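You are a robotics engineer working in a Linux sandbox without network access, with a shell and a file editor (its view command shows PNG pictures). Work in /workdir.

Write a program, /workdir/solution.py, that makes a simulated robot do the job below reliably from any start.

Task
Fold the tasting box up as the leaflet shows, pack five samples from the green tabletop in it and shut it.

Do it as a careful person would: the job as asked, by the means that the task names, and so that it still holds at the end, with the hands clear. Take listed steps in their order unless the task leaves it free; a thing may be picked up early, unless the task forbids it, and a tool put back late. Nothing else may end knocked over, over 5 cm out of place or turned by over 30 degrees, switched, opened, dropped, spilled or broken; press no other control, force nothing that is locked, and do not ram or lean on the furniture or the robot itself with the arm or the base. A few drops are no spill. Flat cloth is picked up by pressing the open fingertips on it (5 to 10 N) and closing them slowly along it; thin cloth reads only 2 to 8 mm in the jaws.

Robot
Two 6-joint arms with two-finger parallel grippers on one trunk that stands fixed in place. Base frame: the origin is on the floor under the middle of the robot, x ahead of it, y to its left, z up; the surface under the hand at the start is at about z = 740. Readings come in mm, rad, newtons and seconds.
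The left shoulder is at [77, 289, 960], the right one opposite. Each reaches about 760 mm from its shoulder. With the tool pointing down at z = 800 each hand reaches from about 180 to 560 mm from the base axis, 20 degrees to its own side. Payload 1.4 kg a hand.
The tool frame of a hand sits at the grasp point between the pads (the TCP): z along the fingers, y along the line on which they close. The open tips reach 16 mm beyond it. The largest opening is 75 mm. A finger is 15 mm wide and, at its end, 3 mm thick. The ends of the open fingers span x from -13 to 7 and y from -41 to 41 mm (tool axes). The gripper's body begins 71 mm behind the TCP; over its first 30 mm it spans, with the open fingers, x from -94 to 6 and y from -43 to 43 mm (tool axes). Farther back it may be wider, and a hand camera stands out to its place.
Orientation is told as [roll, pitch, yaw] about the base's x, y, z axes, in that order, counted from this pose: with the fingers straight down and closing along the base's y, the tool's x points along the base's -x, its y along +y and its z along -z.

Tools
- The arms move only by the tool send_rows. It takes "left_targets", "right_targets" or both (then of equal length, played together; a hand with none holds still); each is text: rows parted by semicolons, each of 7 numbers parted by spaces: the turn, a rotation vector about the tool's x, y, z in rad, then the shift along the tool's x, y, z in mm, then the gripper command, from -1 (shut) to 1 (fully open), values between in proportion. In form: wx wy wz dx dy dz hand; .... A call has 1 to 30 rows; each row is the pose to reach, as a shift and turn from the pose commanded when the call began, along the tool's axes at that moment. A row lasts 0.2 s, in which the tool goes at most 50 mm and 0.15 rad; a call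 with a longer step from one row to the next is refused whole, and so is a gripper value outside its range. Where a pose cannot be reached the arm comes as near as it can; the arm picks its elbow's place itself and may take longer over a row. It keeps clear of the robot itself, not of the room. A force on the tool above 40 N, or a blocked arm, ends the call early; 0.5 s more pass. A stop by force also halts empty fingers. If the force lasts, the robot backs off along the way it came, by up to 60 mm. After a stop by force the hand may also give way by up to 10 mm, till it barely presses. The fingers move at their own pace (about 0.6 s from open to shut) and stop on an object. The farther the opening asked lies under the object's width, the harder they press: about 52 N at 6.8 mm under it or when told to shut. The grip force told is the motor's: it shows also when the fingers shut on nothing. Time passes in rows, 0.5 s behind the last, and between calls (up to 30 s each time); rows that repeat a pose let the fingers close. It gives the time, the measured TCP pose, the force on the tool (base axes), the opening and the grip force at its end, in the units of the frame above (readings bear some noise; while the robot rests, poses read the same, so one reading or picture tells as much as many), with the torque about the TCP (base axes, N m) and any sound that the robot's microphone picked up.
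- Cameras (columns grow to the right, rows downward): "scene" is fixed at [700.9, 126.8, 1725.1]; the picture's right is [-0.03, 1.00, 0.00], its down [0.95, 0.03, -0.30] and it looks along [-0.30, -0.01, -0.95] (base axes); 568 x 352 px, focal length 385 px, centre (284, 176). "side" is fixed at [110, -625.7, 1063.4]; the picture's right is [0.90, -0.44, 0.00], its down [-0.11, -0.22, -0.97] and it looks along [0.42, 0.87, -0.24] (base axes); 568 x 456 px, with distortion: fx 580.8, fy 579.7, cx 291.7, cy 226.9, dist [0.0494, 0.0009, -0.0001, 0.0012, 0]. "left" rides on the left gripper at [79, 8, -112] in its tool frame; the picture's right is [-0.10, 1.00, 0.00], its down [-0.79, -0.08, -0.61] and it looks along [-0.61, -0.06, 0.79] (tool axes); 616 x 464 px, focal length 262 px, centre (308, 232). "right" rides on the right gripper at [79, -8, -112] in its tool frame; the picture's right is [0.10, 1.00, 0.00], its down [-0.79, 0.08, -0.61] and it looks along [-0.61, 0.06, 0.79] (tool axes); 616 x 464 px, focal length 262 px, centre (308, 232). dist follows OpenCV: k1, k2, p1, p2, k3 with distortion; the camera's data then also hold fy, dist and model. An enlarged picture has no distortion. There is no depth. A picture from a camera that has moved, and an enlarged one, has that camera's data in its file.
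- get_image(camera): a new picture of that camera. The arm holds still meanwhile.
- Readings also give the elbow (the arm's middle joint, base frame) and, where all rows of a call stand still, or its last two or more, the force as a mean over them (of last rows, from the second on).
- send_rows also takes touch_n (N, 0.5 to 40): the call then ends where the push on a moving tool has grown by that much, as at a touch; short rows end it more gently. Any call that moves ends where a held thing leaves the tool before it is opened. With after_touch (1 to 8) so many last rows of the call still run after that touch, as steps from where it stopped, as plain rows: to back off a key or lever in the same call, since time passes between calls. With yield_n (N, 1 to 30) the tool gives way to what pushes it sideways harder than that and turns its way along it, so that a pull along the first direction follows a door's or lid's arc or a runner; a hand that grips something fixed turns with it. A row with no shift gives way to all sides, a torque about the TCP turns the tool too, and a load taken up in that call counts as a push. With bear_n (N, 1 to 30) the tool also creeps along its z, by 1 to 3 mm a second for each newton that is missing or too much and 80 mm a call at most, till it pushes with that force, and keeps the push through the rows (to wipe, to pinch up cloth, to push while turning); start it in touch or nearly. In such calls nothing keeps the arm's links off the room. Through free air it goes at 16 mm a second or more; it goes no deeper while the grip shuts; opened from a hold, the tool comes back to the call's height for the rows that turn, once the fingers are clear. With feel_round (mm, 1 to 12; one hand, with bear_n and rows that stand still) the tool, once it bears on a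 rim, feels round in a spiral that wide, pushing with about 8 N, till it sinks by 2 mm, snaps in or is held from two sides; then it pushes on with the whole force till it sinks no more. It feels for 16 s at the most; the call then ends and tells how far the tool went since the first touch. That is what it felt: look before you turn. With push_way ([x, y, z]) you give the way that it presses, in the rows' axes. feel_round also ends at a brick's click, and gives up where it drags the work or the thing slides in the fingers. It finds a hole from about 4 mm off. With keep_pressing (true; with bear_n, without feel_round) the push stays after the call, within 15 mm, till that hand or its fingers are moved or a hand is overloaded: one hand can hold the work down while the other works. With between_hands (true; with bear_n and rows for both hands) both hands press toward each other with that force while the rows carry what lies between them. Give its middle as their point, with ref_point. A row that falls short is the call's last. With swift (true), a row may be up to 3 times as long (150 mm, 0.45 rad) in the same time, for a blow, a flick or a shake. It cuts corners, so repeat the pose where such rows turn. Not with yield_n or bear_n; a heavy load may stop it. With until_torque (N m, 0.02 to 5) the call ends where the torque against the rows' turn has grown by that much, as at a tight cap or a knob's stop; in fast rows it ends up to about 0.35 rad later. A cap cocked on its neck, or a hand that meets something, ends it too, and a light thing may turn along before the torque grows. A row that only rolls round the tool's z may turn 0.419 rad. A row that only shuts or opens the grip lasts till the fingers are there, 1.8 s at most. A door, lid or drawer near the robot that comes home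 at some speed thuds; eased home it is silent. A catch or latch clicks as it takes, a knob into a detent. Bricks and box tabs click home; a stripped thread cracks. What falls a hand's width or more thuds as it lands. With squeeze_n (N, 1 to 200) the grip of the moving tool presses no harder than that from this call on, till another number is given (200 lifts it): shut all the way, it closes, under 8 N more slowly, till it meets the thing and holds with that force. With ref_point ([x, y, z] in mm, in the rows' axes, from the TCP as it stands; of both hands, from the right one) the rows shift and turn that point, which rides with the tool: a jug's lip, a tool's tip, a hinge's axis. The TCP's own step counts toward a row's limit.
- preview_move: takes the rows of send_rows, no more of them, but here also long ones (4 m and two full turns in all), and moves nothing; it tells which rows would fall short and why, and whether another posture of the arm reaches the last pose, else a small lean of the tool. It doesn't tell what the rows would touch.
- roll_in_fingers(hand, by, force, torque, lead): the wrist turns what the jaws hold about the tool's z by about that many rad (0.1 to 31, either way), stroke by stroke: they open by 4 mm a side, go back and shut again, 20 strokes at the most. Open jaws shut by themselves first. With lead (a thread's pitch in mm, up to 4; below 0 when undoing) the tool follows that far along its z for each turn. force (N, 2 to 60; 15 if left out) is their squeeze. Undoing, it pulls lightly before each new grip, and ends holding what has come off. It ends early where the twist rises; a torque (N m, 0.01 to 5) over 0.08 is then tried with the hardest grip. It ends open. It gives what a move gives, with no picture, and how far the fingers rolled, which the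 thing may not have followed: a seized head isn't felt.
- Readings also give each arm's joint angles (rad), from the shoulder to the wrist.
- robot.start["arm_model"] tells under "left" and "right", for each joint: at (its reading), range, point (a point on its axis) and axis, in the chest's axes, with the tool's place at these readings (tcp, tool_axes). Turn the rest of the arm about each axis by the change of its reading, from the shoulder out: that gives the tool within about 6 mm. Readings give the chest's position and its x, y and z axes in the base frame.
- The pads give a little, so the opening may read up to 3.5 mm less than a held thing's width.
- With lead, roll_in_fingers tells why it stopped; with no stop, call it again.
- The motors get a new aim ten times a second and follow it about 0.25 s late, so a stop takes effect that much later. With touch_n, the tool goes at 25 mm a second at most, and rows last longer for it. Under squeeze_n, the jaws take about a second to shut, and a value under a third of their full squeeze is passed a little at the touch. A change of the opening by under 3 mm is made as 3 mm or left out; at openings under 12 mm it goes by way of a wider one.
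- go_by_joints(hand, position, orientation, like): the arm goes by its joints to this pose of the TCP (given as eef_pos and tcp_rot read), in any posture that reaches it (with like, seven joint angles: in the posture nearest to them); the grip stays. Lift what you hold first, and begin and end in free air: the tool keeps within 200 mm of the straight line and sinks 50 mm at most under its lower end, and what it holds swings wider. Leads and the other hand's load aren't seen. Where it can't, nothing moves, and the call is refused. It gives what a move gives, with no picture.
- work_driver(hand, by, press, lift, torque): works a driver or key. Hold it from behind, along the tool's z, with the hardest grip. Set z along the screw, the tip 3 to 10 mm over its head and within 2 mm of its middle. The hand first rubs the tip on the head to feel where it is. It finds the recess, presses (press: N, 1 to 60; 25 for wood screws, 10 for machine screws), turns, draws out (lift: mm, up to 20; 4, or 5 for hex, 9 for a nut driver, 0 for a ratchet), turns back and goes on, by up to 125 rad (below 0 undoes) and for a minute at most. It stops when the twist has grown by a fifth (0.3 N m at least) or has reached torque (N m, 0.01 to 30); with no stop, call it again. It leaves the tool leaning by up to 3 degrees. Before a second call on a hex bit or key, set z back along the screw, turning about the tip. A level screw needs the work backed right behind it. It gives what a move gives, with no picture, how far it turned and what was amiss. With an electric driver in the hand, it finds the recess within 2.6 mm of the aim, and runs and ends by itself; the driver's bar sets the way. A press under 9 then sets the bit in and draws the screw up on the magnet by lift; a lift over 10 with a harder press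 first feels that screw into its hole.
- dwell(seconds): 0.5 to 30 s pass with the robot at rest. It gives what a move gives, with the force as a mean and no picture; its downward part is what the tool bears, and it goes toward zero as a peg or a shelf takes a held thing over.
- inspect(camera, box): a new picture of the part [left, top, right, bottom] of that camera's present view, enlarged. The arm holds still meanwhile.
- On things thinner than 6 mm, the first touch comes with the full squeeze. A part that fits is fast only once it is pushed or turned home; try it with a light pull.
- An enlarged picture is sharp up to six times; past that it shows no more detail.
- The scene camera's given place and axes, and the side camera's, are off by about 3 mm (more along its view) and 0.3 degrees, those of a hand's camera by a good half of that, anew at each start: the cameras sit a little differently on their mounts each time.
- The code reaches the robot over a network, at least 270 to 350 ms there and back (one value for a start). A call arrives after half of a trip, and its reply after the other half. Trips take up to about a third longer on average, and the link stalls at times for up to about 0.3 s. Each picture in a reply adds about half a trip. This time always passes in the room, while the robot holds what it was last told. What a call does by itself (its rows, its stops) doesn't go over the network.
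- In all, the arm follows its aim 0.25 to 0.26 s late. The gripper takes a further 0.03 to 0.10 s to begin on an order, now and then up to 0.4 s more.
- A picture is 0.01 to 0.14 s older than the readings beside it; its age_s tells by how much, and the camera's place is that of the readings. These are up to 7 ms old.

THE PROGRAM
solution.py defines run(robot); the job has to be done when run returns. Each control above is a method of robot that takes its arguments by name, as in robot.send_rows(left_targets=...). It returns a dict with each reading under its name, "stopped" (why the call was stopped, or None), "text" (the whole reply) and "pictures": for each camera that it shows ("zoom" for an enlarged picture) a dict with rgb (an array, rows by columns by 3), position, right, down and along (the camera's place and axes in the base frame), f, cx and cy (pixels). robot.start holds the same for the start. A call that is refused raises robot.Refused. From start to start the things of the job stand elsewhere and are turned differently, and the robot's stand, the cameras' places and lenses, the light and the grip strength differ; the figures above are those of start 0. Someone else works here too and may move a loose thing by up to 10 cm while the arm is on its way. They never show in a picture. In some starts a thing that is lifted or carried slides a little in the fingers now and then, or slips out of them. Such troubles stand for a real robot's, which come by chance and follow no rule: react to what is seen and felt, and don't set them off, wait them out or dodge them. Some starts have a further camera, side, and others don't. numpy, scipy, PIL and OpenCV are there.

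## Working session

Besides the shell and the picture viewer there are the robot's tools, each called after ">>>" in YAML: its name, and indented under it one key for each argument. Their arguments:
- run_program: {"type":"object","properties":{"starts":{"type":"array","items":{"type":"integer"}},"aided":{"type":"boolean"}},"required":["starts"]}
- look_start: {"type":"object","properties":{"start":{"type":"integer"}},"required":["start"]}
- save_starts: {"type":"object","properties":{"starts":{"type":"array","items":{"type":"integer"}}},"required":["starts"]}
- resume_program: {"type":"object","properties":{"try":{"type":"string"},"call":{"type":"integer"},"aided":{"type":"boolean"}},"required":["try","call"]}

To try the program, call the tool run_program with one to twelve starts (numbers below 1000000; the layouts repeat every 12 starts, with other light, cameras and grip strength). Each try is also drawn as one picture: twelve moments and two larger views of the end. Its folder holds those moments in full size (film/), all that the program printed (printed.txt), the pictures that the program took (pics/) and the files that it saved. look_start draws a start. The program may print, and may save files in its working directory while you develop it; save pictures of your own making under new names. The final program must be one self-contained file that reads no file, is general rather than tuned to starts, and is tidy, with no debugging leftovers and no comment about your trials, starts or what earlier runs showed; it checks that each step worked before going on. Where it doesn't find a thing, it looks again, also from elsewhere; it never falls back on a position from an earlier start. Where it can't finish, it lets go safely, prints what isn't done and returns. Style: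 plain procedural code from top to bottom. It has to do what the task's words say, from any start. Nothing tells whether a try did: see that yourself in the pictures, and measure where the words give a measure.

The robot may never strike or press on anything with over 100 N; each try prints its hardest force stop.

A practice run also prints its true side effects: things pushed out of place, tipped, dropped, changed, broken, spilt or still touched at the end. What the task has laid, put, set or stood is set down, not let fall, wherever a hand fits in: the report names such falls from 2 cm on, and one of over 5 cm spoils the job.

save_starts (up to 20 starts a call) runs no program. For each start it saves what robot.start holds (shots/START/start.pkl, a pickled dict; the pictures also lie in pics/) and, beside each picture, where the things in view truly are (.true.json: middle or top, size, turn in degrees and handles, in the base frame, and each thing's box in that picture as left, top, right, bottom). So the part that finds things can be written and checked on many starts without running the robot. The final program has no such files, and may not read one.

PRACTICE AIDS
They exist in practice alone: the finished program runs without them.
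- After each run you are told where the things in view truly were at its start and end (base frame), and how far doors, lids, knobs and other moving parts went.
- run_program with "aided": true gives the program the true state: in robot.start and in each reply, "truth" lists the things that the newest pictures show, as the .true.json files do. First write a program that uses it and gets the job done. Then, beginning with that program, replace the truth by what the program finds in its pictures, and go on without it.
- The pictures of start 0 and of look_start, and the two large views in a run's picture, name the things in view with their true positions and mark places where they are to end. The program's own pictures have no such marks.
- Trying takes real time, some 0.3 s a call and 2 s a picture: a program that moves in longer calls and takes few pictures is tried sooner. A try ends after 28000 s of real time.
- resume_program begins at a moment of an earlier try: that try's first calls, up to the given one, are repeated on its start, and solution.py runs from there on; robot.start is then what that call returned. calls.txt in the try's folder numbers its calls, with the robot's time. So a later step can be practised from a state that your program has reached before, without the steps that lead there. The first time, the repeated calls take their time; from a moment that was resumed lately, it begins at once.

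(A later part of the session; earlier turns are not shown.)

```bash
cd /workdir && cat dev/final/h_pack.py
```

```text
# ---------------------------------------------------------------- packing

OVER_WALLS = 92


def packed_samples():
    """The samples in the tray, whose places are kept in the box's frame, in the base frame."""
    return [{**place, **dict(zip('xy', apply(frame_of(S.box), (place['x'], place['y'], 0)))), 'yaw': place['yaw'] + S.box['yaw']}
            for place in S.packed]


def in_box_frame(sample):
    u, v, _ = apply(inv(frame_of(S.box)), (sample['x'], sample['y'], 0))
    return {**sample, 'x': u, 'y': v, 'yaw': sample['yaw'] - S.box['yaw']}


def points_around(sample):
    """The outlines of everything else that is in the way of fingers at this sample, with their heights over its foot."""
    others = [other for other in S.samples + packed_samples() if other is not sample]
    points = np.vstack([placed(BOX, S.box, BOX.rim)] + [placed(SAMPLE, other, SAMPLE.rim) for other in others])
    points[:, 2] -= TABLE + sample.get('z', 0)
    return np.vstack([np.c_[S.fixtures, np.full(len(S.fixtures), 20)], points[(points[:, 2] > 0) & (points[:, 2] < 60)]])


def across(frame, u, v, z, lean):
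    """The right hand's jaws across a sample that lies along the frame's v."""
    return tool((u, v, z), 90, (-lean, -22), frame=frame)


def plan_grasp(sample, others, spare=0):
    """The hand's pose, its opening and the fingertips' height for picking this sample up, or None if it can't be.
    A sample that leans is taken nearer its lower end, with the hand tilted along with it as far as can be."""
    yaw = (sample['yaw'] + 135) % 180 - 135
    tilt = sample.get('tilt', 0) * np.cos(np.radians(sample['yaw'] - yaw))
    middle = apply(frame_of({**sample, 'yaw': yaw, 'tilt': tilt}), (0, -np.clip(tilt / 3, -10, 10), 11))
    frame = pose(rot(Z, np.radians(yaw)), middle - 11 * Z)
    (u, v, _), flare = apply(inv(frame), others).T, 0.3 * np.maximum(others[:, 2] - 22, 0)
    gaps = np.array([(s * u - flare)[(np.abs(v) < 24 - abs(tilt) / 5) & (s * u > 0)].min(initial=99) - 12.5 for s in END])
    near, far = np.clip((gaps - 7) / 2, 4, 15)
    for pitch in np.r_[np.arange(min(tilt, 0), -5, 10), 0] if gaps.min() > 11 + spare else ():
        for lean in sorted(range(spare - 14, 15 - spare, 2), key=abs):
            z = max(8, 5.5 + (25 + near + far) / 2 * np.sin(np.radians(abs(lean))))
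            T = across(frame @ turn_about(11 * Z, X, pitch), (far - near) / 2, 0, z, lean)
            if all(reachable(R, shift(0, 0, up) @ T, 0.07) for up in (0, 70)):
                return T, 25 + near + far, z
    return None


def view_at_box(camera):
    """A view of the box and the open table without the known samples, in which all is ground but red glass and pale labels."""
    view = take(camera, surroundings(BOX, S.box, 40) if camera == 'scene' else None)
    red, yellow = view.colours[..., 0], view.colours[..., 1]
    depth = np.hypot(red, yellow) * view.card.sum() / (1 + (np.hypot(red, yellow) * view.card).sum())
    cells = (on_plane(view, np.argwhere(depth >= 0)[:, ::-1], 0)[:, :2] - MAP[0, 0]) / 2
    table = values(ndimage.binary_erosion(S.open_table, iterations=5).astype(float), cells[:, ::-1]).reshape(depth.shape)
    view.clear *= (table > 0.5) | (silhouette(view, BOX, S.box, 1) > 0)
    view.green = view.clear * np.maximum(view.green, ramp(yellow - 0.6 * red, -0.03, 0.05) * ramp(depth, 0.5, 0.7))
    blank_out(view, [placed(SAMPLE, sample, SAMPLE.rim) for sample in S.samples + packed_samples()], 3)
    return view


def fit_sample(views, shape, near, **spread):
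    found = refine(views, shape, near, dict(x=8, y=8, yaw=8, **spread), (10, 6, 4, 3))[0]
    return found if borne_out(views, shape, found, 12) else None


def look_at_sample(sample):
    """Sets the place of a sample on the open table right by the right hand's camera."""
    if 'z' not in sample:
        views = [take(R)]
        found = fit_sample(views, SAMPLE, search(views, SAMPLE, sample, 16, 12))
        if not found:
            S.samples = []
            raise Halted('the sample is not where it was')
        sample.update(found)


def resting_places():
    """The ways in which a sample can lie in, on or against the box, as rows of x, y, z of its middle, yaw and tilt."""
    points = np.vstack([placed(BOX, S.box, rows) for rows in (BOX.rim, BOX.inside)]
                       + [placed(SAMPLE, sample, SAMPLE.rim) for sample in packed_samples()])
    heights = np.zeros(MAP.shape[:2])
    np.maximum.at(heights, tuple(np.clip((points[:, :2] - MAP[0, 0]) / 2, 0, np.array(heights.shape) - 1).astype(int).T),
                  points[:, 2] - TABLE)
    heights = ndimage.maximum_filter(heights, 7)
    grid = np.stack(np.meshgrid(np.arange(-138, 139, 6), np.arange(-120, 121, 6), [0]), -1).reshape(-1, 3)
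    middles, tilts, along, rows = apply(frame_of(S.box), grid)[:, :2], np.radians(np.arange(-60, 61, 6)), np.arange(-35, 36, 7), []
    for yaw in np.radians(np.arange(0, 180, 15)):
        spots = middles[:, None, None] + np.outer(np.cos(tilts), along)[..., None] * (-np.sin(yaw), np.cos(yaw))
        under = values(heights, ((spots - MAP[0, 0]) / 2)[..., ::-1])
        z = (under - np.outer(np.sin(tilts), along)).max(2) + 11 - 4 * np.abs(np.sin(tilts))
        rows.append(np.c_[middles, TABLE + z.min(1), np.full(len(z), yaw), tilts[z.argmin(1)]])
    return np.vstack(rows)


def spot_stray(views):
    """The sample that these views show in, on or against the box besides those that are packed, if any."""
    places, fits = resting_places(), []
    turns = Rotation.from_euler('ZX', places[:, 3:]).as_matrix()
    probes = np.array([(u, v, 9) for u in (-24, -6, 6, 24) for v in range(-24, 25, 12)], float)
    points = places[:, None, :3] + probes @ turns.transpose(0, 2, 1)
    lines = sum(values(view.clear - 2 * view.green, project(view, points)) for view in views).reshape(-1, 4, 5).sum(2)
    score = lines[:, 1] + lines[:, 2] - lines[:, ::3].max(1)
    for _ in range(6):
        k = score.argmax()
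        middle, (yaw, tilt) = places[k, :3], np.degrees(places[k, 3:])
        score[(np.linalg.norm(places[:, :3] - middle, axis=1) < 14) & (np.abs(turns[:, :, 1] @ turns[k, :, 1]) > 0.9)] = -99
        for s in (1, -1):
            x, y, z = middle - turns[k] @ (0, 6 * s, 11)
            fits.append(fit_sample(views, FACE, dict(x=x, y=y, z=z - TABLE, yaw=yaw + 90 - 90 * s, tilt=s * tilt), z=3, tilt=9))
    return max(filter(None, fits), key=lambda fit: np.dot(agreement(views, FACE, fit), (1, -3)), default=None)


def spot_upright(views):
    """Where these views agree that something stands as high as an upright sample's shoulder, and the height to meet it at."""
    votes = np.max([ndimage.gaussian_filter(sum(from_above(view, view.clear - 2 * view.green, z) for view in views), 2)
                    for z in (50, 60, 70, 80)], 0) * (np.linalg.norm(MAP - (S.box['x'], S.box['y']), axis=2) < 150)
    return (MAP.reshape(-1, 2)[votes.argmax()], 61) if votes.max() > 1.2 else None


def spot_lump(views):
    """Where these views show something unknown on the open table, and a height to meet it at."""
    for view in views:
        blank_out(view, [placed(SAMPLE, sample, SAMPLE.rim) for sample in S.samples], 4)
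    votes = sum(from_above(view, view.clear - 3 * view.green, 6) for view in views)
    near = np.linalg.norm(MAP - arm_base(R)[:2], axis=2) < 640
    lumps = ndimage.label(large_parts(S.open_table & near & (votes > 1.5), 4, 120))[0]
    if lumps.any():
        return MAP[lumps == 1 + np.bincount(lumps.ravel())[1:].argmax()].mean(0), 12 if S.sweeps % 2 else 36
    return None


def note_stray(sample):
    """A sample that has slipped at the box is to be set down anew, unless it lies in the tray where no finger gets at it."""
    u, v, z = np.abs(placed(SAMPLE, in_box_frame(sample), SAMPLE.rim)).max(0)
    inside = u < SIDE_U + 3 and v < WALL_V + 15 and z < TABLE + 55
    if inside and (S.tries_at_box > 5 or not (plan_grasp(sample, points_around(sample), -4) or drag_way(sample))):
        S.packed.append(in_box_frame(sample))
    else:
        S.samples.append(sample)


def sweep(point, height):
    """Sweeps the shut fingers through a sample that stands or leans there, so that it comes to lie flat."""
    def swept(heading, mm, up=0):
        spot = point + mm * np.array([np.cos(np.radians(heading)), np.sin(np.radians(heading))])
        return hovering(R, tool((*spot, height), (heading + 90) % 180 - 90, (-15, 0), frame=shift(0, 0, TABLE)), up * Z)

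    def room(heading):
        spots = np.array([apply(swept(heading, mm), TIP)[:2] for mm in (-50, -25, 25, 50, 90)])
        return (min(fingers.query(spots[:3])[0].min(), 2 * fall.query(spots[2:])[0].min(), within_table(spots[-1]) - 60)
                - 999 * any(not reachable(R, swept(heading, mm, up)) for mm in (-50, 35) for up in (0, 60)))

    S.sweeps += 1
    fingers, fall = (cKDTree(points_around(dict(z=z))[:, :2]) for z in (height - 4, min(height - 4, 30)))
    S.samples, heading = [], max(range(0, 360, 15), key=room)
    travel(R, swept(heading, -50, 60), 110, 0)
    glide(R, swept(heading, -50), 15)
    settle(R)
    glide(R, swept(heading, 35), 8)
    rise(R, 110, 15)


def drag_way(sample):
    """The shortest free way along which the sample can be drawn to a place where it can be picked up, if there is one."""
    def moved(by):
        return {**sample, 'x': sample['x'] + by[0], 'y': sample['y'] + by[1]}

    def room(by):
        return tree.query(placed(SAMPLE, moved(by), SAMPLE.rim[::2])[:, :2])[0].min()

    others, at_box = points_around(sample), 'z' in sample
    tree, inward = cKDTree(others[:, :2]), np.arctan2(arm_base(R)[1] - sample['y'], arm_base(R)[0] - sample['x'])
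    least = min(8, room((0, 0)) - 1)
    for mm in range(15 if at_box else 30, 260, 15):
        for angle in inward + np.radians((0, 20, -20, 45, -45, 90, -90, 135, -135, 180)):
            unit = np.array([np.cos(angle), np.sin(angle)])
            if (within_table(np.array([sample['x'], sample['y']]) + mm * unit) > 50
                    and all(room(part * unit) > least for part in range(5, mm + 11 - 10 * at_box, 5))
                    and plan_grasp(moved(mm * unit), others, 6 - 8 * at_box)):
                return mm, unit
    return None


def drag(sample):
    """Presses the shut fingers on a sample that is too far off or too crowded, and draws it to a free place."""
    def on_top(mm, up):
        def leant(lean, up):
            point = np.r_[middle[:2] + mm * unit + max(0, lean) / 5 * outward, middle[2] + up]
            if 'z' in sample:
                return hovering(R, tool(point, S.box['yaw'] + 90, (0, -22), frame=np.eye(4)), 0 * Z)
            return tool(point, np.degrees(np.arctan2(*outward[::-1])) - 90, -lean * outward, frame=np.eye(4))

        return leant(next((lean for lean in sorted(range(-30, 64), key=abs)
                           if all(reachable(R, leant(lean, up), 0.05) for up in (-2, 26))), 64), up)

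    free_way = drag_way(sample)
    if not free_way:
        S.samples = []
        raise Halted('there is no free way for a sample')
    (length, unit), middle = free_way, apply(frame_of(sample), (0, 0, 24))
    outward = (middle - arm_base(R))[:2] / np.linalg.norm((middle - arm_base(R))[:2])
    travel(R, on_top(0, 26), OVER_WALLS, 0)
    look_at_sample(sample)
    middle = apply(frame_of(sample), (0, 0, 24))
    glide(R, on_top(0, 14), 10)
    settle(R, 6)
    glide(R, on_top(0, 0), 3)
    glide(R, push=-4.5 * Z, rows=3)
    for mm in range(15, length + 1, 15):
        wait(R, 1)
        play()
        if apply(here(R), TIP)[2] < middle[2] - 13:
            break
        glide(R, on_top(mm, 0), 6, push=np.r_[2.5 * unit, -4.5])
    wait(R, 2)
    glide(R, rows=2)
    rise(R, OVER_WALLS, 15)
    play()
    S.samples = []


def holds_sample():
    play()
    return 17 < opening(R) < 31


def put_back():
    """Sets a sample that is still in the fingers down where it was picked up."""
    T, S.picked = S.picked, None
    if holds_sample():
        travel(R, shift(0, 0, 25) @ T, OVER_WALLS)
        glide(R, shift(0, 0, 3) @ T, 6)
        wait(R, 2)


def box_has_moved():
    """Whether the scene camera sees the table where the box should be."""
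    view = take('scene', surroundings(BOX, S.box, 30))
    pixels = project(view, placed(BOX, S.box, BOX.inside))
    return values(view.green, pixels).sum() > 0.07 * values(view.clear, pixels).sum()


def free_place():
    """The farthest place in the tray with room for a sample and the fingers, and how high the samples lie there."""
    points = np.vstack([placed(SAMPLE, place, SAMPLE.rim) for place in S.packed] + [(0, 99, 0)])
    taken = points[np.abs(points[:, 1]) < 46]

    def height(u):
        return taken[(taken[:, 0] > u - 27) & (taken[:, 0] < u + 17), 2].max(initial=TABLE + CARD) - TABLE

    u = min(range(62, -62, -1), key=lambda u: round(height(u) / 12))
    return u, height(u)


def put_in(z, overhang):
    """Lowers the sample, which may hang lower by `overhang`, into the tray and lets go. Tells if it was held till then."""
    def at(u, up):
        lean = lean_to_reach(R, lambda lean: across(frame_of(S.box), slot, 2, OVER_WALLS, lean), slot // 12)
        return hovering(R, across(frame_of(S.box), u, 2, z + 1 + floor, lean), up * Z)

    (slot, floor), carry = free_place(), OVER_WALLS + z - 6 + overhang
    rise(R, carry + 2, 18)
    wait(R, 2)
    for checked in range(3):
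        travel(R, at(slot - 8, carry - z - floor), carry)
        if not holds_sample():
            return False
        if checked == 2 or not box_has_moved():
            break
        travel(R, hovering(R, S.picked, OVER_WALLS * Z), carry)
        look()
        if S.picked is None:
            return False
    glide(R, at(slot - 8, 28 + overhang), 14)
    settle(R)
    glide(R, at(slot - 8, 0), 6)
    if not holds_sample():
        return False
    glide(R, at(slot, 0), 4)
    wait(R, 1)
    wait(R, 3, 31)
    S.packed.append(dict(x=slot, y=2, z=floor, yaw=0))
    return True


def take_stock():
    """Finds the samples that are still to be packed, wherever they have got to."""
    park(R, OVER_WALLS)
    look()
    missing = 5 - len(S.packed)
    of_table = find_samples(missing)
    if len(S.samples) >= missing:
        return
    of_box = [view_at_box('scene')]
    for spot in ((-35, -10, 130), (5, -45, 140)):
        travel(R, hovering(R, tool(spot, 0, (-8, 0)), 0 * Z), 130, 75)
        of_box.append(view_at_box(R))
    stray = spot_stray(of_box)
    hidden = not stray and S.sweeps < 4 and (spot_upright(of_box) or spot_lump(of_table))
    if stray:
        note_stray(stray)
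    elif hidden:
        sweep(*hidden)
    elif not S.samples:
        S.lost = missing


def pack_one():
    S.doubt = ()
    if not S.samples:
        return take_stock()
    sample = min(S.samples, key=lambda s: ('z' not in s, plan_grasp(s, points_around(s)) is None, s['x']))
    at_box = 'z' in sample
    S.tries_at_box += at_box
    plan = plan_grasp(sample, points_around(sample), -4 * at_box)
    if plan:
        travel(R, shift(0, 0, 45) @ plan[0], OVER_WALLS + 16 * at_box, plan[1])
        if not at_box:
            look()
            look_at_sample(sample)
            plan = plan_grasp(sample, points_around(sample), -4)
    if not plan:
        top = max(apply(frame_of(sample), [(0, -35, 11), (0, 35, 11)]), key=lambda point: point[2])
        return sweep(top[:2], max(60, top[2] - TABLE - 8)) if top[2] > TABLE + 45 else drag(sample)
    T, width, z = plan
    glide(R, shift(0, 0, 28) @ T, 12, width=width)
    settle(R)
    glide(R, T, 7)
    wait(R, 1)
    wait(R, 6, 0)
    play(25)
    rest, S.samples, S.picked = [other for other in S.samples if other is not sample], [], T
    if holds_sample() and put_in(z, min(25, abs(sample.get('tilt', 0)))):
        S.samples = rest
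    else:
        print('A sample was missed or has slipped; looking again')
        wait(R, 3, min(width, opening(R) + 12))
        S.arm[R].lost = True
    S.picked = None
    rise(R, OVER_WALLS, 15)
    play(200)


def pack_samples():
    S.samples, S.sweeps, S.tries_at_box, S.lost = [], 0, 0, 0
    persist('packing the samples', lambda: len(S.packed) + S.lost == 5, pack_one, 40)


# ---------------------------------------------------------------- step 8: shutting the lid

def outside(name, r, **angles):
    """The point on the outer face of the lid or flap, r from its crease, and the way into it, in the box's frame."""
    frame = inv(frame_of(S.box)) @ panel_frames({**S.box, **angles})[name]
    return apply(frame, PANELS[name][1] + (0, r, -CARD / 2)), frame[:3, 2]


def behind_lid(back, lid, off=0, farther=0):
    """The left hand with its upper fingertip on the lid, or that far off it, and the way in which it pushes."""
    r, lean = (np.interp(back + lid, (55, 100, 125, 145, 165), table) for table in ((60, 54, 52, 50, 47), (57, 53, 52, 49, 43)))
    point, inward = outside('lid', r + farther, back=back, lid=lid)
    return tool(point - off * inward, 0, (-12, lean), fingertip(-1, 64)), way(*inward)


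def push_lid(back, lid, force, rows=4):
    T, inward = behind_lid(back, lid)
    glide(L, T, push=force * inward, rows=rows, at=fingertip(-1, 64))


def from_front(point):
    return tool(point, 0, (-10, -45))


def poke(point, force=(0, 0, 0), mm=20, rows=1):
    """The right hand's shut fingers go to this point from the front."""
    glide(R, from_front(point), mm, push=way(*force), rows=rows)


def lid_poses(box):
    """The farthest poses that the hands take to shut the lid, for the box at this place."""
    move = frame_of(box) @ inv(frame_of(S.box))
    return {L: [move @ behind_lid(*how)[0] for how in ((box['back'], box['lid'], 50, 60), (91, 83))],
            R: [move @ from_front(point) for point in ((0, -85, 180), (0, -20, 170))]}


def swing_lid():
    """The left hand pushes the back wall up and the lid over, against the right hand at the front wall."""
    back, lid = S.box['back'], S.box['lid']
    travel(R, from_front((0, -105, 60)), OVER_WALLS, 0)
    travel(L, behind_lid(back, lid, 50, 60)[0], 130, 64)
    if look(L, R) > 15:
        raise Halted('the box has moved')
    glide(L, behind_lid(back, lid, 18, 50)[0])
    glide(L, behind_lid(back, lid, 12)[0], 15)
    poke((0, -92, 25))
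    settle(L)
    settle(R)
    poke((0, -80, 25), mm=4)
    together()
    for b, l, force in ((58, 15, 1.5), (72, 18, 2), (90, 20, 3), (91, 35, 3.5), (91, 48, 3.5)):
        if b + l > back + lid:
            push_lid(max(b, back), max(l, lid), force)
    together()
    for stop in ((0, -105, 45), (0, -130, 120)):
        poke(stop)


def curl_flap(rest):
    """The right fingers come down on the flap round the lid's crease, curl it under and lead it into the tray."""
    def on_flap(lid, flap, force, rows=2):
        point, inward = outside('flap', 30, back=90, lid=lid, flap=flap)
        poke(point, force * inward, 10, rows)

    poke((0, -85, 180))
    on_flap(35, rest, 0)
    settle(R)
    for lid in (45, 55, 65):
        on_flap(lid, rest, 0.5)
    for flap in np.linspace(rest, 104, 6)[1:]:
        on_flap(66, flap, 1 + 0.07 * (flap - rest))
    together()
    for lid in (70, 74):
        on_flap(lid, 105, 4.5, 4)
        push_lid(91, lid, 4)
        together()


def tuck_flap():
    """While the left hand bears on the lid, the right one pushes the flap's edge off the front wall and inside it."""
    push_lid(91, 80, 4)
    together()
    poke((0, -85, 64))
    settle(R)
    poke((0, -70, 61), mm=4)
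    for v, force in ((-66, 4), (-63, 6)):
        poke((0, v, 61), (0, force, 0), rows=2)
        wait(R, 2)
    together()
    push_lid(91, 83, 4)
    together()
    poke((0, -85, 66), rows=3)
    poke((0, -130, 105))
    together()
    glide(L, rows=2)
    glide(L, S.arm[L].aim @ shift(0, 0, -60), 15)


def press_seam():
    """Presses the lid down till the fingertips rest on the front wall as well. Tells whether it went down."""
    def at(z):
        return tool((0, -65, z), 90, (-lean, 0))

    lean = lean_to_reach(R, lambda lean: tool((0, -65, 105), 90, (-lean, 0)))
    travel(R, at(100), 100, 0)
    settle(R)
    for z, force in ((72, 0), (54, 5)):
        glide(R, at(z), 4, push=-force * Z)
        wait(R, 3)
        play()
        down = tip_height(here(R)) < z + 7
        if not down:
            break
    glide(R, rows=2)
    rise(R, 110, 15)
    return down


def work_on_lid():
    S.doubt, S.set['lid'] = ('back', 'lid'), False
    if S.box['back'] + S.box['lid'] < 155:
        if not in_reach(lid_poses(S.box)):
            bring_tray(PACKING_PLACE, 0, lid_poses)
            release_tray()
        swing_lid()
        curl_flap(S.box['flap'])
    rest, S.box = S.box['flap'], {**S.box, 'back': 88, 'lid': 84, 'flap': 88}
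    tuck_flap()
    park(L, 130)
    look(unsure=S.doubt)
    if S.box['back'] + S.box['lid'] < 155:
        S.box['flap'] = min(rest, 56)
    elif press_seam():
        S.set['lid'], S.box['lid'] = True, 90
    park(R, 110)
    look(unsure=('lid',))


def shut_lid():
    persist('shutting the lid', lambda: S.set.get('lid') and S.box['lid'] > 78, work_on_lid)
```

```bash
cd /workdir && cat dev/final/d_motion.py dev/final/e_look.py
```

```text
# ---------------------------------------------------------------- moving
# Rows are queued for each arm and then played together. Each command lies beyond the pose that is wanted
# by what the joints' friction and the wanted push will take up in the soft joints.

STIFFNESS = np.array([80, 80, 80, 10, 10, 10.0])
FRICTION = np.array([5, 7.3, 7.2, 9, 9.3, 10.8]) / 1000
FRICTION_PER_LOAD, SAG_PER_LOAD = 0.11, np.array([0, 0, 0.05, 0.02, 0, 0])
CORNERS = np.vstack(hand_parts(75))


class Halted(Stuck):
    """A move that ended early or cannot be made."""


def begin(robot):
    S.robot, S.reply, S.arm, S.heard, S.locked, S.grip, S.picked = robot, robot.start, {}, '', {}, None, None
    for hand in SIGN:
        command = read_pose(robot.start, hand)
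        S.arm[hand] = SimpleNamespace(command=command, lost=False, errors=USUAL_ERRORS, width=75.0,
                                      mount=inv(command) @ camera_pose(robot.start['pictures'][hand]))
        forget_rows(hand)


def forget_rows(hand):
    arm = S.arm[hand]
    arm.aim, arm.joints, arm.rows = here(hand), joints_now(hand)[0], []
    arm.push, arm.slip, arm.trim = np.zeros(6), np.zeros(6), np.zeros(3)


def joints_now(hand):
    """The joint readings, and the way each motor pulls (-1 to 1)."""
    q = solve_joints(hand, read_pose(S.reply, hand))[0]
    return q, np.tanh((solve_joints(hand, S.arm[hand].command)[0] - q) / 0.005)


def here(hand):
    return true_tool(hand, *joints_now(hand))


def opening(hand):
    return S.reply[hand + '_gripper_width']


def holds_card(hand):
    return 0.8 < opening(hand) < 12


def room_behind(T):
    """How far a hand in this pose stays ahead of the robot's trunk."""
    x, _, z = apply(T, CORNERS).T
    return (x - np.interp(z, (820, 875, 910), (174, 166, 129))).min()


def reachable(hand, T, margin=0.03):
    q, spare = joints_for(hand, T)
    return spare > margin and room_behind(chain(hand, q)[0]) > 100 * margin


def wrench(T, force, point):
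    """A force at a point (both in the base frame) as force and torque at the TCP of pose T."""
    return np.r_[force, np.cross(point - T[:3, 3], force)]


def glide(hand, T=None, mm=30, rad=0.13, push=None, width=None, rows=1, at=TIP):
    """Queues a straight move of the tool's point `at`, in steps of mm and rad, building up a force there or a wrench."""
    arm = S.arm[hand]
    T = arm.aim if T is None else T
    push = np.zeros(6) if push is None else wrench(T, push, apply(T, at)) if len(push) == 3 else push
    arm.width = arm.width if width is None else width
    count = max(rows, steps(arm.aim, T, mm, rad))
    for part in np.arange(1, count + 1) / count:
        q, margin = joints_for(hand, shift(arm.trim) @ blend(arm.aim, T, part, at))
        if margin < -0.02:
            raise Halted(f'the {hand} hand cannot reach there')
        arm.slip, arm.joints = np.clip(arm.slip + (q - arm.joints) / 0.004, -1, 1), q
        torques, weight = jacobian(hand, q).T @ (arm.push + (push - arm.push) * part) / 1000, weight_torques(hand, q)
        friction = FRICTION + FRICTION_PER_LOAD * np.abs(weight - torques) / STIFFNESS - arm.errors[12:18] / 1000
        command = chain(hand, q + friction * arm.slip + (torques - SAG_PER_LOAD * weight) / STIFFNESS)[0]
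        last, command = last_row(hand), shift(max(0, -room_behind(command)), 0, 0) @ command
        pieces = steps(last, command, 48, 0.145)
        arm.rows += [(blend(last, command, (k + 1) / pieces), arm.width) for k in range(pieces)]
    arm.aim, arm.push = T, push


def last_row(hand):
    arm = S.arm[hand]
    return arm.rows[-1][0] if arm.rows else arm.command


def wait(hand, count, width=None):
    arm = S.arm[hand]
    arm.width = arm.width if width is None else width
    arm.rows += [(last_row(hand), arm.width)] * count


def together():
    """Makes the rows that are queued next begin at the same time for both hands."""
    count = max(len(arm.rows) for arm in S.arm.values())
    for hand, arm in S.arm.items():
        wait(hand, count - len(arm.rows))


def play(squeeze=None):
    """Sends all queued rows."""
    while any(arm.rows for arm in S.arm.values()):
        arms = {hand: arm for hand, arm in S.arm.items() if arm.rows}
        count, call = min(30, max(len(arm.rows) for arm in arms.values())), {}
        for hand, arm in arms.items():
            rows, arm.rows = (arm.rows + arm.rows[-1:] * count)[:count], arm.rows[count:]
            moves = [(inv(arm.command) @ T, np.clip(width / 37.5 - 1, -1, 1)) for T, width in rows]
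            call[hand + '_targets'] = ';'.join(' '.join(f'{x:.5f}' for x in (*turn_vector(T), *T[:3, 3], grip))
                                               for T, grip in moves)
            arm.command = rows[-1][0]
        S.reply = S.robot.send_rows(**call, **({'squeeze_n': squeeze} if squeeze else {}))
        S.heard += str(S.reply.get('heard', ''))
        if S.reply['stopped'] or any('out of reach' in key for key in S.reply):
            for hand in S.arm if S.reply['stopped'] else arms:
                S.arm[hand].command, S.arm[hand].lost = read_pose(S.reply, hand), True
                forget_rows(hand)
            raise Halted(S.reply['stopped'] or 'a pose was out of reach')


def dwell(seconds):
    play()
    S.reply = S.robot.dwell(seconds=seconds)


def settle(hand, mm=2.5):
    """In free air: trims the commands till the readings show the fingertips at their aim."""
    arm = S.arm[hand]
    for _ in range(4):
        wait(hand, 2)
        play()
        miss = apply(arm.aim, TIP) - apply(here(hand), TIP)
        if np.linalg.norm(miss) < mm or joints_for(hand, shift(arm.trim + miss) @ arm.aim)[1] < 0.01:
            return
        arm.trim = arm.trim + 0.7 * miss
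        glide(hand)


def tip_height(T):
    return apply(T, TIP)[2] - TABLE


def rise(hand, height, mm=25):
    """Queues a move straight up, or as far up as the arm gets, till the fingertips are that high."""
    start = S.arm[hand].aim
    for up in np.arange(height - tip_height(start), 0, -10):
        if joints_for(hand, shift(S.arm[hand].trim + up * Z) @ start)[1] > 0.03:
            return glide(hand, shift(0, 0, up) @ start, mm)


def regain(hand):
    """In free air, when the commanded pose is no longer known: commands the present aim anew."""
    arm = S.arm[hand]
    play()
    command = chain(hand, joints_for(hand, arm.aim)[0])[0]
    try:
        S.reply = S.robot.go_by_joints(hand=hand, position=command[:3, 3].tolist(),
                                       orientation=Rotation.from_matrix(command[:3, :3] @ DOWN).as_euler('xyz').tolist())
    except S.robot.Refused:
        return
    arm.command, arm.slip, arm.lost = command, np.zeros(6), False


def come_to_rest():
    """Ends the queued moves. A free hand that rests farther from its command than friction explains has lost it."""
    for hand, arm in S.arm.items():
        wait(hand, 2 * bool(arm.rows))
    play()
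    for hand, arm in S.arm.items():
        off = np.abs(solve_joints(hand, arm.command)[0] - joints_now(hand)[0]).max()
        if off > 0.065 and tip_height(arm.aim) > 55 and not arm.push.any() and not holds_card(hand):
            regain(hand)


def swing(hand, T, width=None):
    """Queues a move by the joints, along which the fingertips sink no lower than on a straight line."""
    start = S.arm[hand].aim
    a, (b, margin) = joints_for(hand, start)[0], joints_for(hand, T)
    if margin < -0.02:
        raise Halted(f'the {hand} hand cannot reach there')
    count = max(steps(start, T, 42, 0.135), int(np.abs(b - a).max() / 0.135) + 1)
    for part in np.arange(1, count + 1) / count:
        P = true_tool(hand, a + (b - a) * part)
        up = max(0, tip_height(start) * (1 - part) + tip_height(T) * part - tip_height(P))
        clear = shift(max(0, min(30, room_behind(start), room_behind(T)) - room_behind(P)), 0, up) @ P
        glide(hand, clear if joints_for(hand, clear)[1] > 0 else P, 50, 0.15, width=width)
    S.arm[hand].aim = T


def travel(hand, T, height=90, width=None):
    """Queues a move to T through free air, with the fingertips at least that high on the way."""
    rise(hand, height)
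    S.arm[hand].trim = np.zeros(3)
    if S.arm[hand].lost:
        regain(hand)
    over = next((P for P in (shift(0, 0, up) @ T for up in np.arange(height - tip_height(T), 0, -10))
                 if joints_for(hand, P)[1] > 0.02), T)
    swing(hand, over, width)
    if over is not T:
        glide(hand, T)


def leaning(yaw, lean):
    """A tool that points down, turned by yaw, with its top leaning by (x, y) degrees."""
    return Rotation.from_rotvec([-lean[1], lean[0], 0], degrees=True).as_matrix() @ rot(Z, np.radians(yaw)) @ DOWN


def tool(point, yaw=0, lean=(0, 0), at=TIP, frame=None):
    """The pose with the tool's point `at` on a point of the box's frame."""
    return (frame_of(S.box) if frame is None else frame) @ pose(leaning(yaw, lean), point) @ shift(-np.asarray(at))


def lean_to_reach(hand, pose_for, least=0):
    """The least lean toward the robot, in degrees, at which the hand reaches pose_for(lean) with some to spare."""
    return next((lean for lean in range(least, 46, 2) if reachable(hand, pose_for(lean), 0.06)), least)


def hovering(hand, T, by):
    """The pose T shifted by this vector, and leaning toward the arm's base as far as is needed to reach it."""
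    tip = apply(T, TIP)
    axis = np.cross(tip - arm_base(hand), Z)

    def leant(lean):
        return shift(by) @ turn_about(tip, axis / np.linalg.norm(axis), lean) @ T

    return leant(lean_to_reach(hand, leant))


def way(*vector):
    """A vector along the box's axes, in the base frame."""
    return frame_of(S.box)[:3, :3] @ vector


def park(hand, height=190, out=0):
    s = SIGN[hand]
    travel(hand, tool((280, (480 + out) * s, 195), 40 * s, frame=shift(0, 0, TABLE)), height, 75)
# ---------------------------------------------------------------- looking

def limb(a, b, radius):
    ball = np.vstack([np.eye(3), -np.eye(3), block(*[(-0.58, 0.58)] * 3)]) * radius
    return np.vstack([a + ball, b + ball])


def robot_parts(hand, own_camera=False):
    """The convex parts of this hand and arm where they are now."""
    parts = [apply(here(hand), part) for part in hand_parts(opening(hand))]
    if own_camera:
        return parts[:-1]
    joints = chain(hand, joints_now(hand)[0])[1]
    return parts + [limb(a, b, 48) for a, b in zip(joints[1:4], joints[2:5])]


def take(camera, around=None):
    """A view from that camera without the robot in it, enlarged around these points if any are given."""
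    come_to_rest()
    if around is None:
        S.reply = {**S.reply, **S.robot.get_image(camera=camera)}
        picture = S.reply['pictures'][camera]
    else:
        size, pixels = np.array(S.lens[camera].size), project(S.lens[camera], around)
        half = size / 2 * np.clip((np.ptp(pixels, axis=0) / size).max(), 1 / 5, 1)
        middle = np.clip((pixels.min(0) + pixels.max(0)) / 2, half, size - half)
        part = [int(x) for x in (*(middle - half), *(middle + half))]
        S.reply = {**S.reply, **S.robot.inspect(camera=camera, box=part)}
        picture = S.reply['pictures']['zoom']
    view = make_view(picture, S.lens[camera].cast)
    view.camera = hand_camera(camera, *joints_now(camera)) if camera in SIGN else S.lens[camera].camera
    blank_out(view, [part for hand in SIGN for part in robot_parts(hand, hand == camera)], 7)
    return view


def note_lenses(pictures):
    S.lens = {}
    for camera in ('scene', L, R):
        picture = pictures[camera]
        S.lens[camera] = SimpleNamespace(cast=colour_cast(picture['rgb']), camera=camera_pose(picture), f=picture['f'],
                                         centre=np.array([picture['cx'], picture['cy']]), size=picture['rgb'].shape[1::-1])


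def hand_camera(hand, q, drag=0, errors=None):
    e = S.arm[hand].errors if errors is None else errors
    return true_tool(hand, q, drag, e) @ S.arm[hand].mount @ from_vector(np.r_[e[24:27] / 1000, e[27:30]])


def surroundings(shape, thing, margin):
    points = placed(shape, thing, shape.rim[::4])
    return np.vstack([points + offset for offset in margin * np.array([X, Y, -X, -Y])])


def borne_out(views, shape, thing, least, against=0.22):
    good, bad = agreement(views, shape, thing)
    return good >= least and bad < against * good


def find_blank():
    """The flat blank's place, as the scene camera shows it. Its size there puts the camera's height right."""
    for out in (0, 70, -40):
        for hand in SIGN:
            park(hand, out=out)
        S.overview = take('scene')
        for degrees in (45, 180):
            box = search([S.overview], BOX, dict(dict.fromkeys(CREASES, 0.0), x=430, y=90, yaw=0, tip=0), 260, degrees)
            box = refine([S.overview], BOX, box, dict(x=20, y=20, z=15, yaw=6), (8, 5, 3, 3))[0]
            if borne_out([S.overview], BOX, box, 120):
                view = take('scene', surroundings(BOX, box, 25))
                box = refine([view], BOX, box, dict(x=8, y=8, z=15, yaw=2), (8, 4, 3))[0]
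                S.overview.camera = S.lens['scene'].camera = shift(0, 0, -box.pop('z')) @ view.camera
                return box
    raise Stuck('the blank was not found')


def fit_box(views, box, unsure):
    """The box as it fits these views best, near this guess; the creases in `unsure` may have any angle."""
    free = [name for name in CREASES + ['tip'] if (box[name] > 1 or name in S.doubt) and name not in S.locked]
    spread = dict(dict.fromkeys(free, 4), x=12, y=12, yaw=5)
    box = refine(views, BOX, box, spread, (16, 10, 6))[0]
    for name in unsure:
        angles = scan(views, box, name)
        box.update(angles)
        spread.update(dict.fromkeys(angles, 8))
    return refine(views, BOX, box, spread, (8, 5, 3))[0]


def look(*hands, unsure=()):
    """Finds the box anew, by the scene camera and these hands' cameras. Tells how far it has moved."""
    views = [take(hand) for hand in hands]
    for attempt in range(3):
        if attempt == 2:
            let_go()
            for hand in SIGN:
                park(hand)
            views = []
        views.append(take('scene', surroundings(BOX, S.box, 130 if attempt else 30)))
        for mm, degrees in ((0, 0), (130, 40), (260, 90))[:attempt + 1]:
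            box = fit_box(views, search(views, BOX, S.box, mm, degrees) if mm else S.box, unsure)
            if borne_out(views, BOX, box, 60) or borne_out(views[-1:], BOX, box, 120, 0.06):
                moved, S.box = distance(box, S.box), box
                if hands and attempt == 2:
                    raise Halted('the hands had to be taken out of the view')
                return moved
    raise Stuck('the box was lost from sight')


# ---------------------------------------------------------------- the table and what lies on it

MAP = np.stack(np.meshgrid(np.arange(150, 850, 2.0), np.arange(-520, 560, 2.0), indexing='ij'), -1)


def from_above(view, image, z):
    """An image of the view as a map of the plane at this height over the table."""
    pixels = project(view, np.dstack([MAP, np.full(MAP.shape[:2], TABLE + z)])).astype(np.float32)
    return cv2.remap(image.astype(np.float32), pixels[..., 0], pixels[..., 1], cv2.INTER_LINEAR)


def large_parts(mask, width, area):
    labels = ndimage.label(ndimage.binary_opening(mask, np.ones((3, 3)), width // 4))[0]
    return (np.bincount(labels.ravel())[labels] * 4 > area) & (labels > 0)


def survey(view):
    """Notes the tabletop's outline, and the large things on it that are to be kept clear of."""
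    green = large_parts(from_above(view, view.green, 0) > 0.5, 8, 6000)
    corners = cv2.boxPoints(cv2.minAreaRect(MAP[green].astype(np.float32)))
    cut = [a + (b - a) * 85 / np.linalg.norm(b - a) for k in (1, -1) for a, b in zip(corners, np.roll(corners, k, 0))]
    S.table = cv2.convexHull(np.vstack([MAP[green], cut]).astype(np.float32))
    cells = np.argwhere(green)[:, ::-1]
    hull = cv2.convexHull(np.vstack([cells, cells + (0, 75)]).astype(np.int32))
    inside = cv2.fillConvexPoly(np.zeros(green.shape, np.uint8), hull, 1) > 0
    other = view.clear * (1 - view.green) * (ndimage.binary_dilation(silhouette(view, BOX, S.box, 1), iterations=3) == 0)
    S.covered = large_parts(inside & (from_above(view, other, 0) > 0.5), 44, 9000)
    S.fixtures = MAP[S.covered & ~ndimage.binary_erosion(S.covered)]
    ground = from_above(view, view.green + silhouette(view, BOX, S.box, 1), 6) > 0.5
    S.open_table = ndimage.binary_erosion(ndimage.binary_closing(ground, np.ones((3, 3)), 10), iterations=2) & inside


def within_table(point):
    """How far inside the tabletop's outline this point lies."""
    return cv2.pointPolygonTest(S.table, (float(point[0]), float(point[1])), True)


def over_table(u, v, box=None):
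    return within_table(apply(frame_of(box or S.box), (u, v, 0)))


def spot_samples(view):
    """The samples that this view shows on the green tabletop."""
    ground = from_above(view, view.green, 14)
    other = from_above(view, view.clear, 14) - ground
    a, b = np.meshgrid(*[np.arange(-60, 61, 2.0)] * 2, indexing='ij')
    yaws, scores = np.arange(-90, 90, 10), []
    for yaw in np.radians(yaws):
        u, v = np.abs(a * np.cos(yaw) + b * np.sin(yaw)), np.abs(b * np.cos(yaw) - a * np.sin(yaw))
        core, ring = (u < 10) & (v < 30), (u < 26) & (v < 58) & ((u > 19) | (v > 50))
        inside, around = (cv2.filter2D(image, -1, part / part.sum(), borderType=cv2.BORDER_CONSTANT)
                          for image, part in ((other, core), (ground, ring)))
        scores.append((inside + around) * (inside > 0.55) * (around > 0.76))
    best, found = np.max(scores, 0) * ~ndimage.binary_dilation(S.covered, iterations=5), []
    while best.max() > 0:
        i, j = np.unravel_index(best.argmax(), best.shape)
        bodies = [dict(x=MAP[i, j, 0], y=MAP[i, j, 1], yaw=yaws[np.argmax(scores, 0)[i, j]] + turn) for turn in (0, 180)]
        fits = [refine([view], SAMPLE, {**body, **dict(zip('xy', apply(frame_of(body), (0, -toward_cap, 0))))},
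                       dict(x=10, y=10, yaw=10), (6, 4, 3))[0] for body in bodies for toward_cap in (2, 10)]
        sample = max(fits, key=lambda fit: np.subtract(*agreement([view], SAMPLE, fit)))
        local = apply(inv(frame_of(sample)), np.dstack([MAP, 0 * best]))
        best[(np.abs(local[..., 0]) < 22) & (np.abs(local[..., 1]) < 60)] = best[i, j] = 0
        if within_table(MAP[i, j]) > 0 and borne_out([view], SAMPLE, sample, 10):
            found.append(sample)
    return found


def without_box(view):
    """The view with the box taken for tabletop."""
    box = ndimage.distance_transform_edt(silhouette(view, BOX, S.box, 1) == 0) < 6
    green = view.green + box * view.card
    return SimpleNamespace(**{**vars(view), 'green': green, 'clear': np.where(box, green, view.clear)})


def find_samples(count):
    """Looks for that many samples on the tabletop: by the scene camera and, if one is missing, by the right hand's too."""
    S.samples, views = [], []
    for spot in (None, (330, -200), (430, -120), (400, -330), (360, -40)):
        if spot:
            travel(R, tool((*spot, 230), 0, (-30, 0), frame=shift(0, 0, TABLE)), 230)
        for view in [take('scene', block((200, 760), (-380, 80), [TABLE]))] + ([take(R)] if spot else []):
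            views.append(without_box(view))
            for sample in spot_samples(views[-1]):
                if all(distance(sample, other) > 23 for other in S.samples):
                    S.samples.append(sample)
        if len(S.samples) >= count:
            break
    if spot:
        park(R)
    return views


def room_around(box, height=60):
    """The least distance from the box's parts under this height to the samples and the other things on the table."""
    points = placed(BOX, box, BOX.rim[::5])
    things = np.vstack([S.fixtures] + [placed(SAMPLE, sample, SAMPLE.rim)[:, :2] for sample in S.samples] + [(0, 0)])
    return cKDTree(things).query(points[points[:, 2] < TABLE + height, :2])[0].min()


# ---------------------------------------------------------------- calibration

def sighting_poses(hand, count):
    """Poses of unlike postures from which this hand's camera sees much of the flat blank's outline."""
    random, lens = np.random.default_rng(0), S.lens[hand]
    outline = placed(BOX, S.box, outline_points(S.overview, BOX, S.box)[0])
    poses, joints = [], []
    while len(poses) < 12 * count:
        x, y, z, yaw, lean_x, lean_y = random.uniform((220, -100, 75, -130, -45, -45), (560, 380, 200, 130, 45, 45))
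        T = tool((x, y, z), yaw, (lean_x, lean_y), frame=shift(0, 0, TABLE))
        hull = apply(T, CORNERS)
        if hull[:, 0].max() > S.box['x'] + 150 or hull[:, 2].min() < TABLE + 55 or room_behind(T) < 35:
            continue
        q, margin = solve_joints(hand, T)
        pixels = project(SimpleNamespace(camera=T @ S.arm[hand].mount, f=lens.f, centre=lens.centre), outline)
        seen = ((pixels > 20) & (pixels < np.array(lens.size) * (0.97, 0.52))).all(1)
        if margin > 0.12 and seen.mean() > 0.35 and np.hypot(x - 280, y + 480 * SIGN[hand]) > 330:
            poses.append(T)
            joints.append(q)
    apart = np.linalg.norm((np.array(joints)[:, None] - joints) * (2, 1.5, 1.5, 1, 1.5, 0.7), axis=2)
    chosen = [int(np.argmin(apart.sum(1)))]
    while len(chosen) < count:
        chosen.append(int(apart[chosen].min(0).argmax()))
    for k in range(1, count):
        chosen[k:] = sorted(chosen[k:], key=lambda i: apart[chosen[k - 1], i])
    return [poses[i] for i in chosen]


def fit_errors(hand, sightings):
    """The arm's errors that best explain where its camera was found to be; also each sighting's misfit."""
    def misfits(scaled):
        errors, rows = USUAL_ERRORS + scaled * ERROR_SPREAD, []
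        for q, drag, camera, weight in sightings:
            T = inv(frame_of(S.box)) @ hand_camera(hand, q, drag, errors) @ inv(camera) @ frame_of(S.box)
            rows.append(weight @ np.r_[T[:3, 3], np.degrees(turn_vector(T))])
        return np.array(rows)

    fit = least_squares(lambda x: np.r_[np.arcsinh(misfits(x).ravel() / 2) * 2, x],
                        (S.arm[hand].errors - USUAL_ERRORS) / ERROR_SPREAD, max_nfev=6)
    return USUAL_ERRORS + fit.x * ERROR_SPREAD, np.linalg.norm(misfits(fit.x), axis=1)


def calibrate(hand):
    """Learns the arm's errors from looks at the flat blank. Tells whether they fit together."""
    arm, sightings, misfit = S.arm[hand], [], None
    for T in sighting_poses(hand, 14):
        try:
            travel(hand, T, 75)
            wait(hand, 1)
            view = take(hand)
        except Halted:
            continue
        q, drag = joints_now(hand)
        box = search([view], BOX, S.box, 40, 9) if len(sightings) < 4 else S.box
        box, spread = refine([view], BOX, box, dict(x=25, y=25, z=20, tilt=4, roll=4, yaw=5), (24, 16, 10, 6, 4, 3))
        if borne_out([view], BOX, box, 60):
            axes = np.eye(6)
            axes[:3, :3] = frame_of(S.box)[:3, :3].T
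            spread = axes @ spread @ axes.T + np.diag([0.4, 0.4, 0.4, 0.1, 0.1, 0.1]) ** 2
            sightings.append((q, drag, frame_of(S.box) @ inv(frame_of(box)) @ view.camera,
                              np.linalg.cholesky(np.linalg.inv(spread)).T))
            arm.errors, misfit = fit_errors(hand, sightings)
            arm.aim = true_tool(hand, arm.joints)
    park(hand, 120)
    return len(sightings) >= 8 and np.median(misfit) < 4
```

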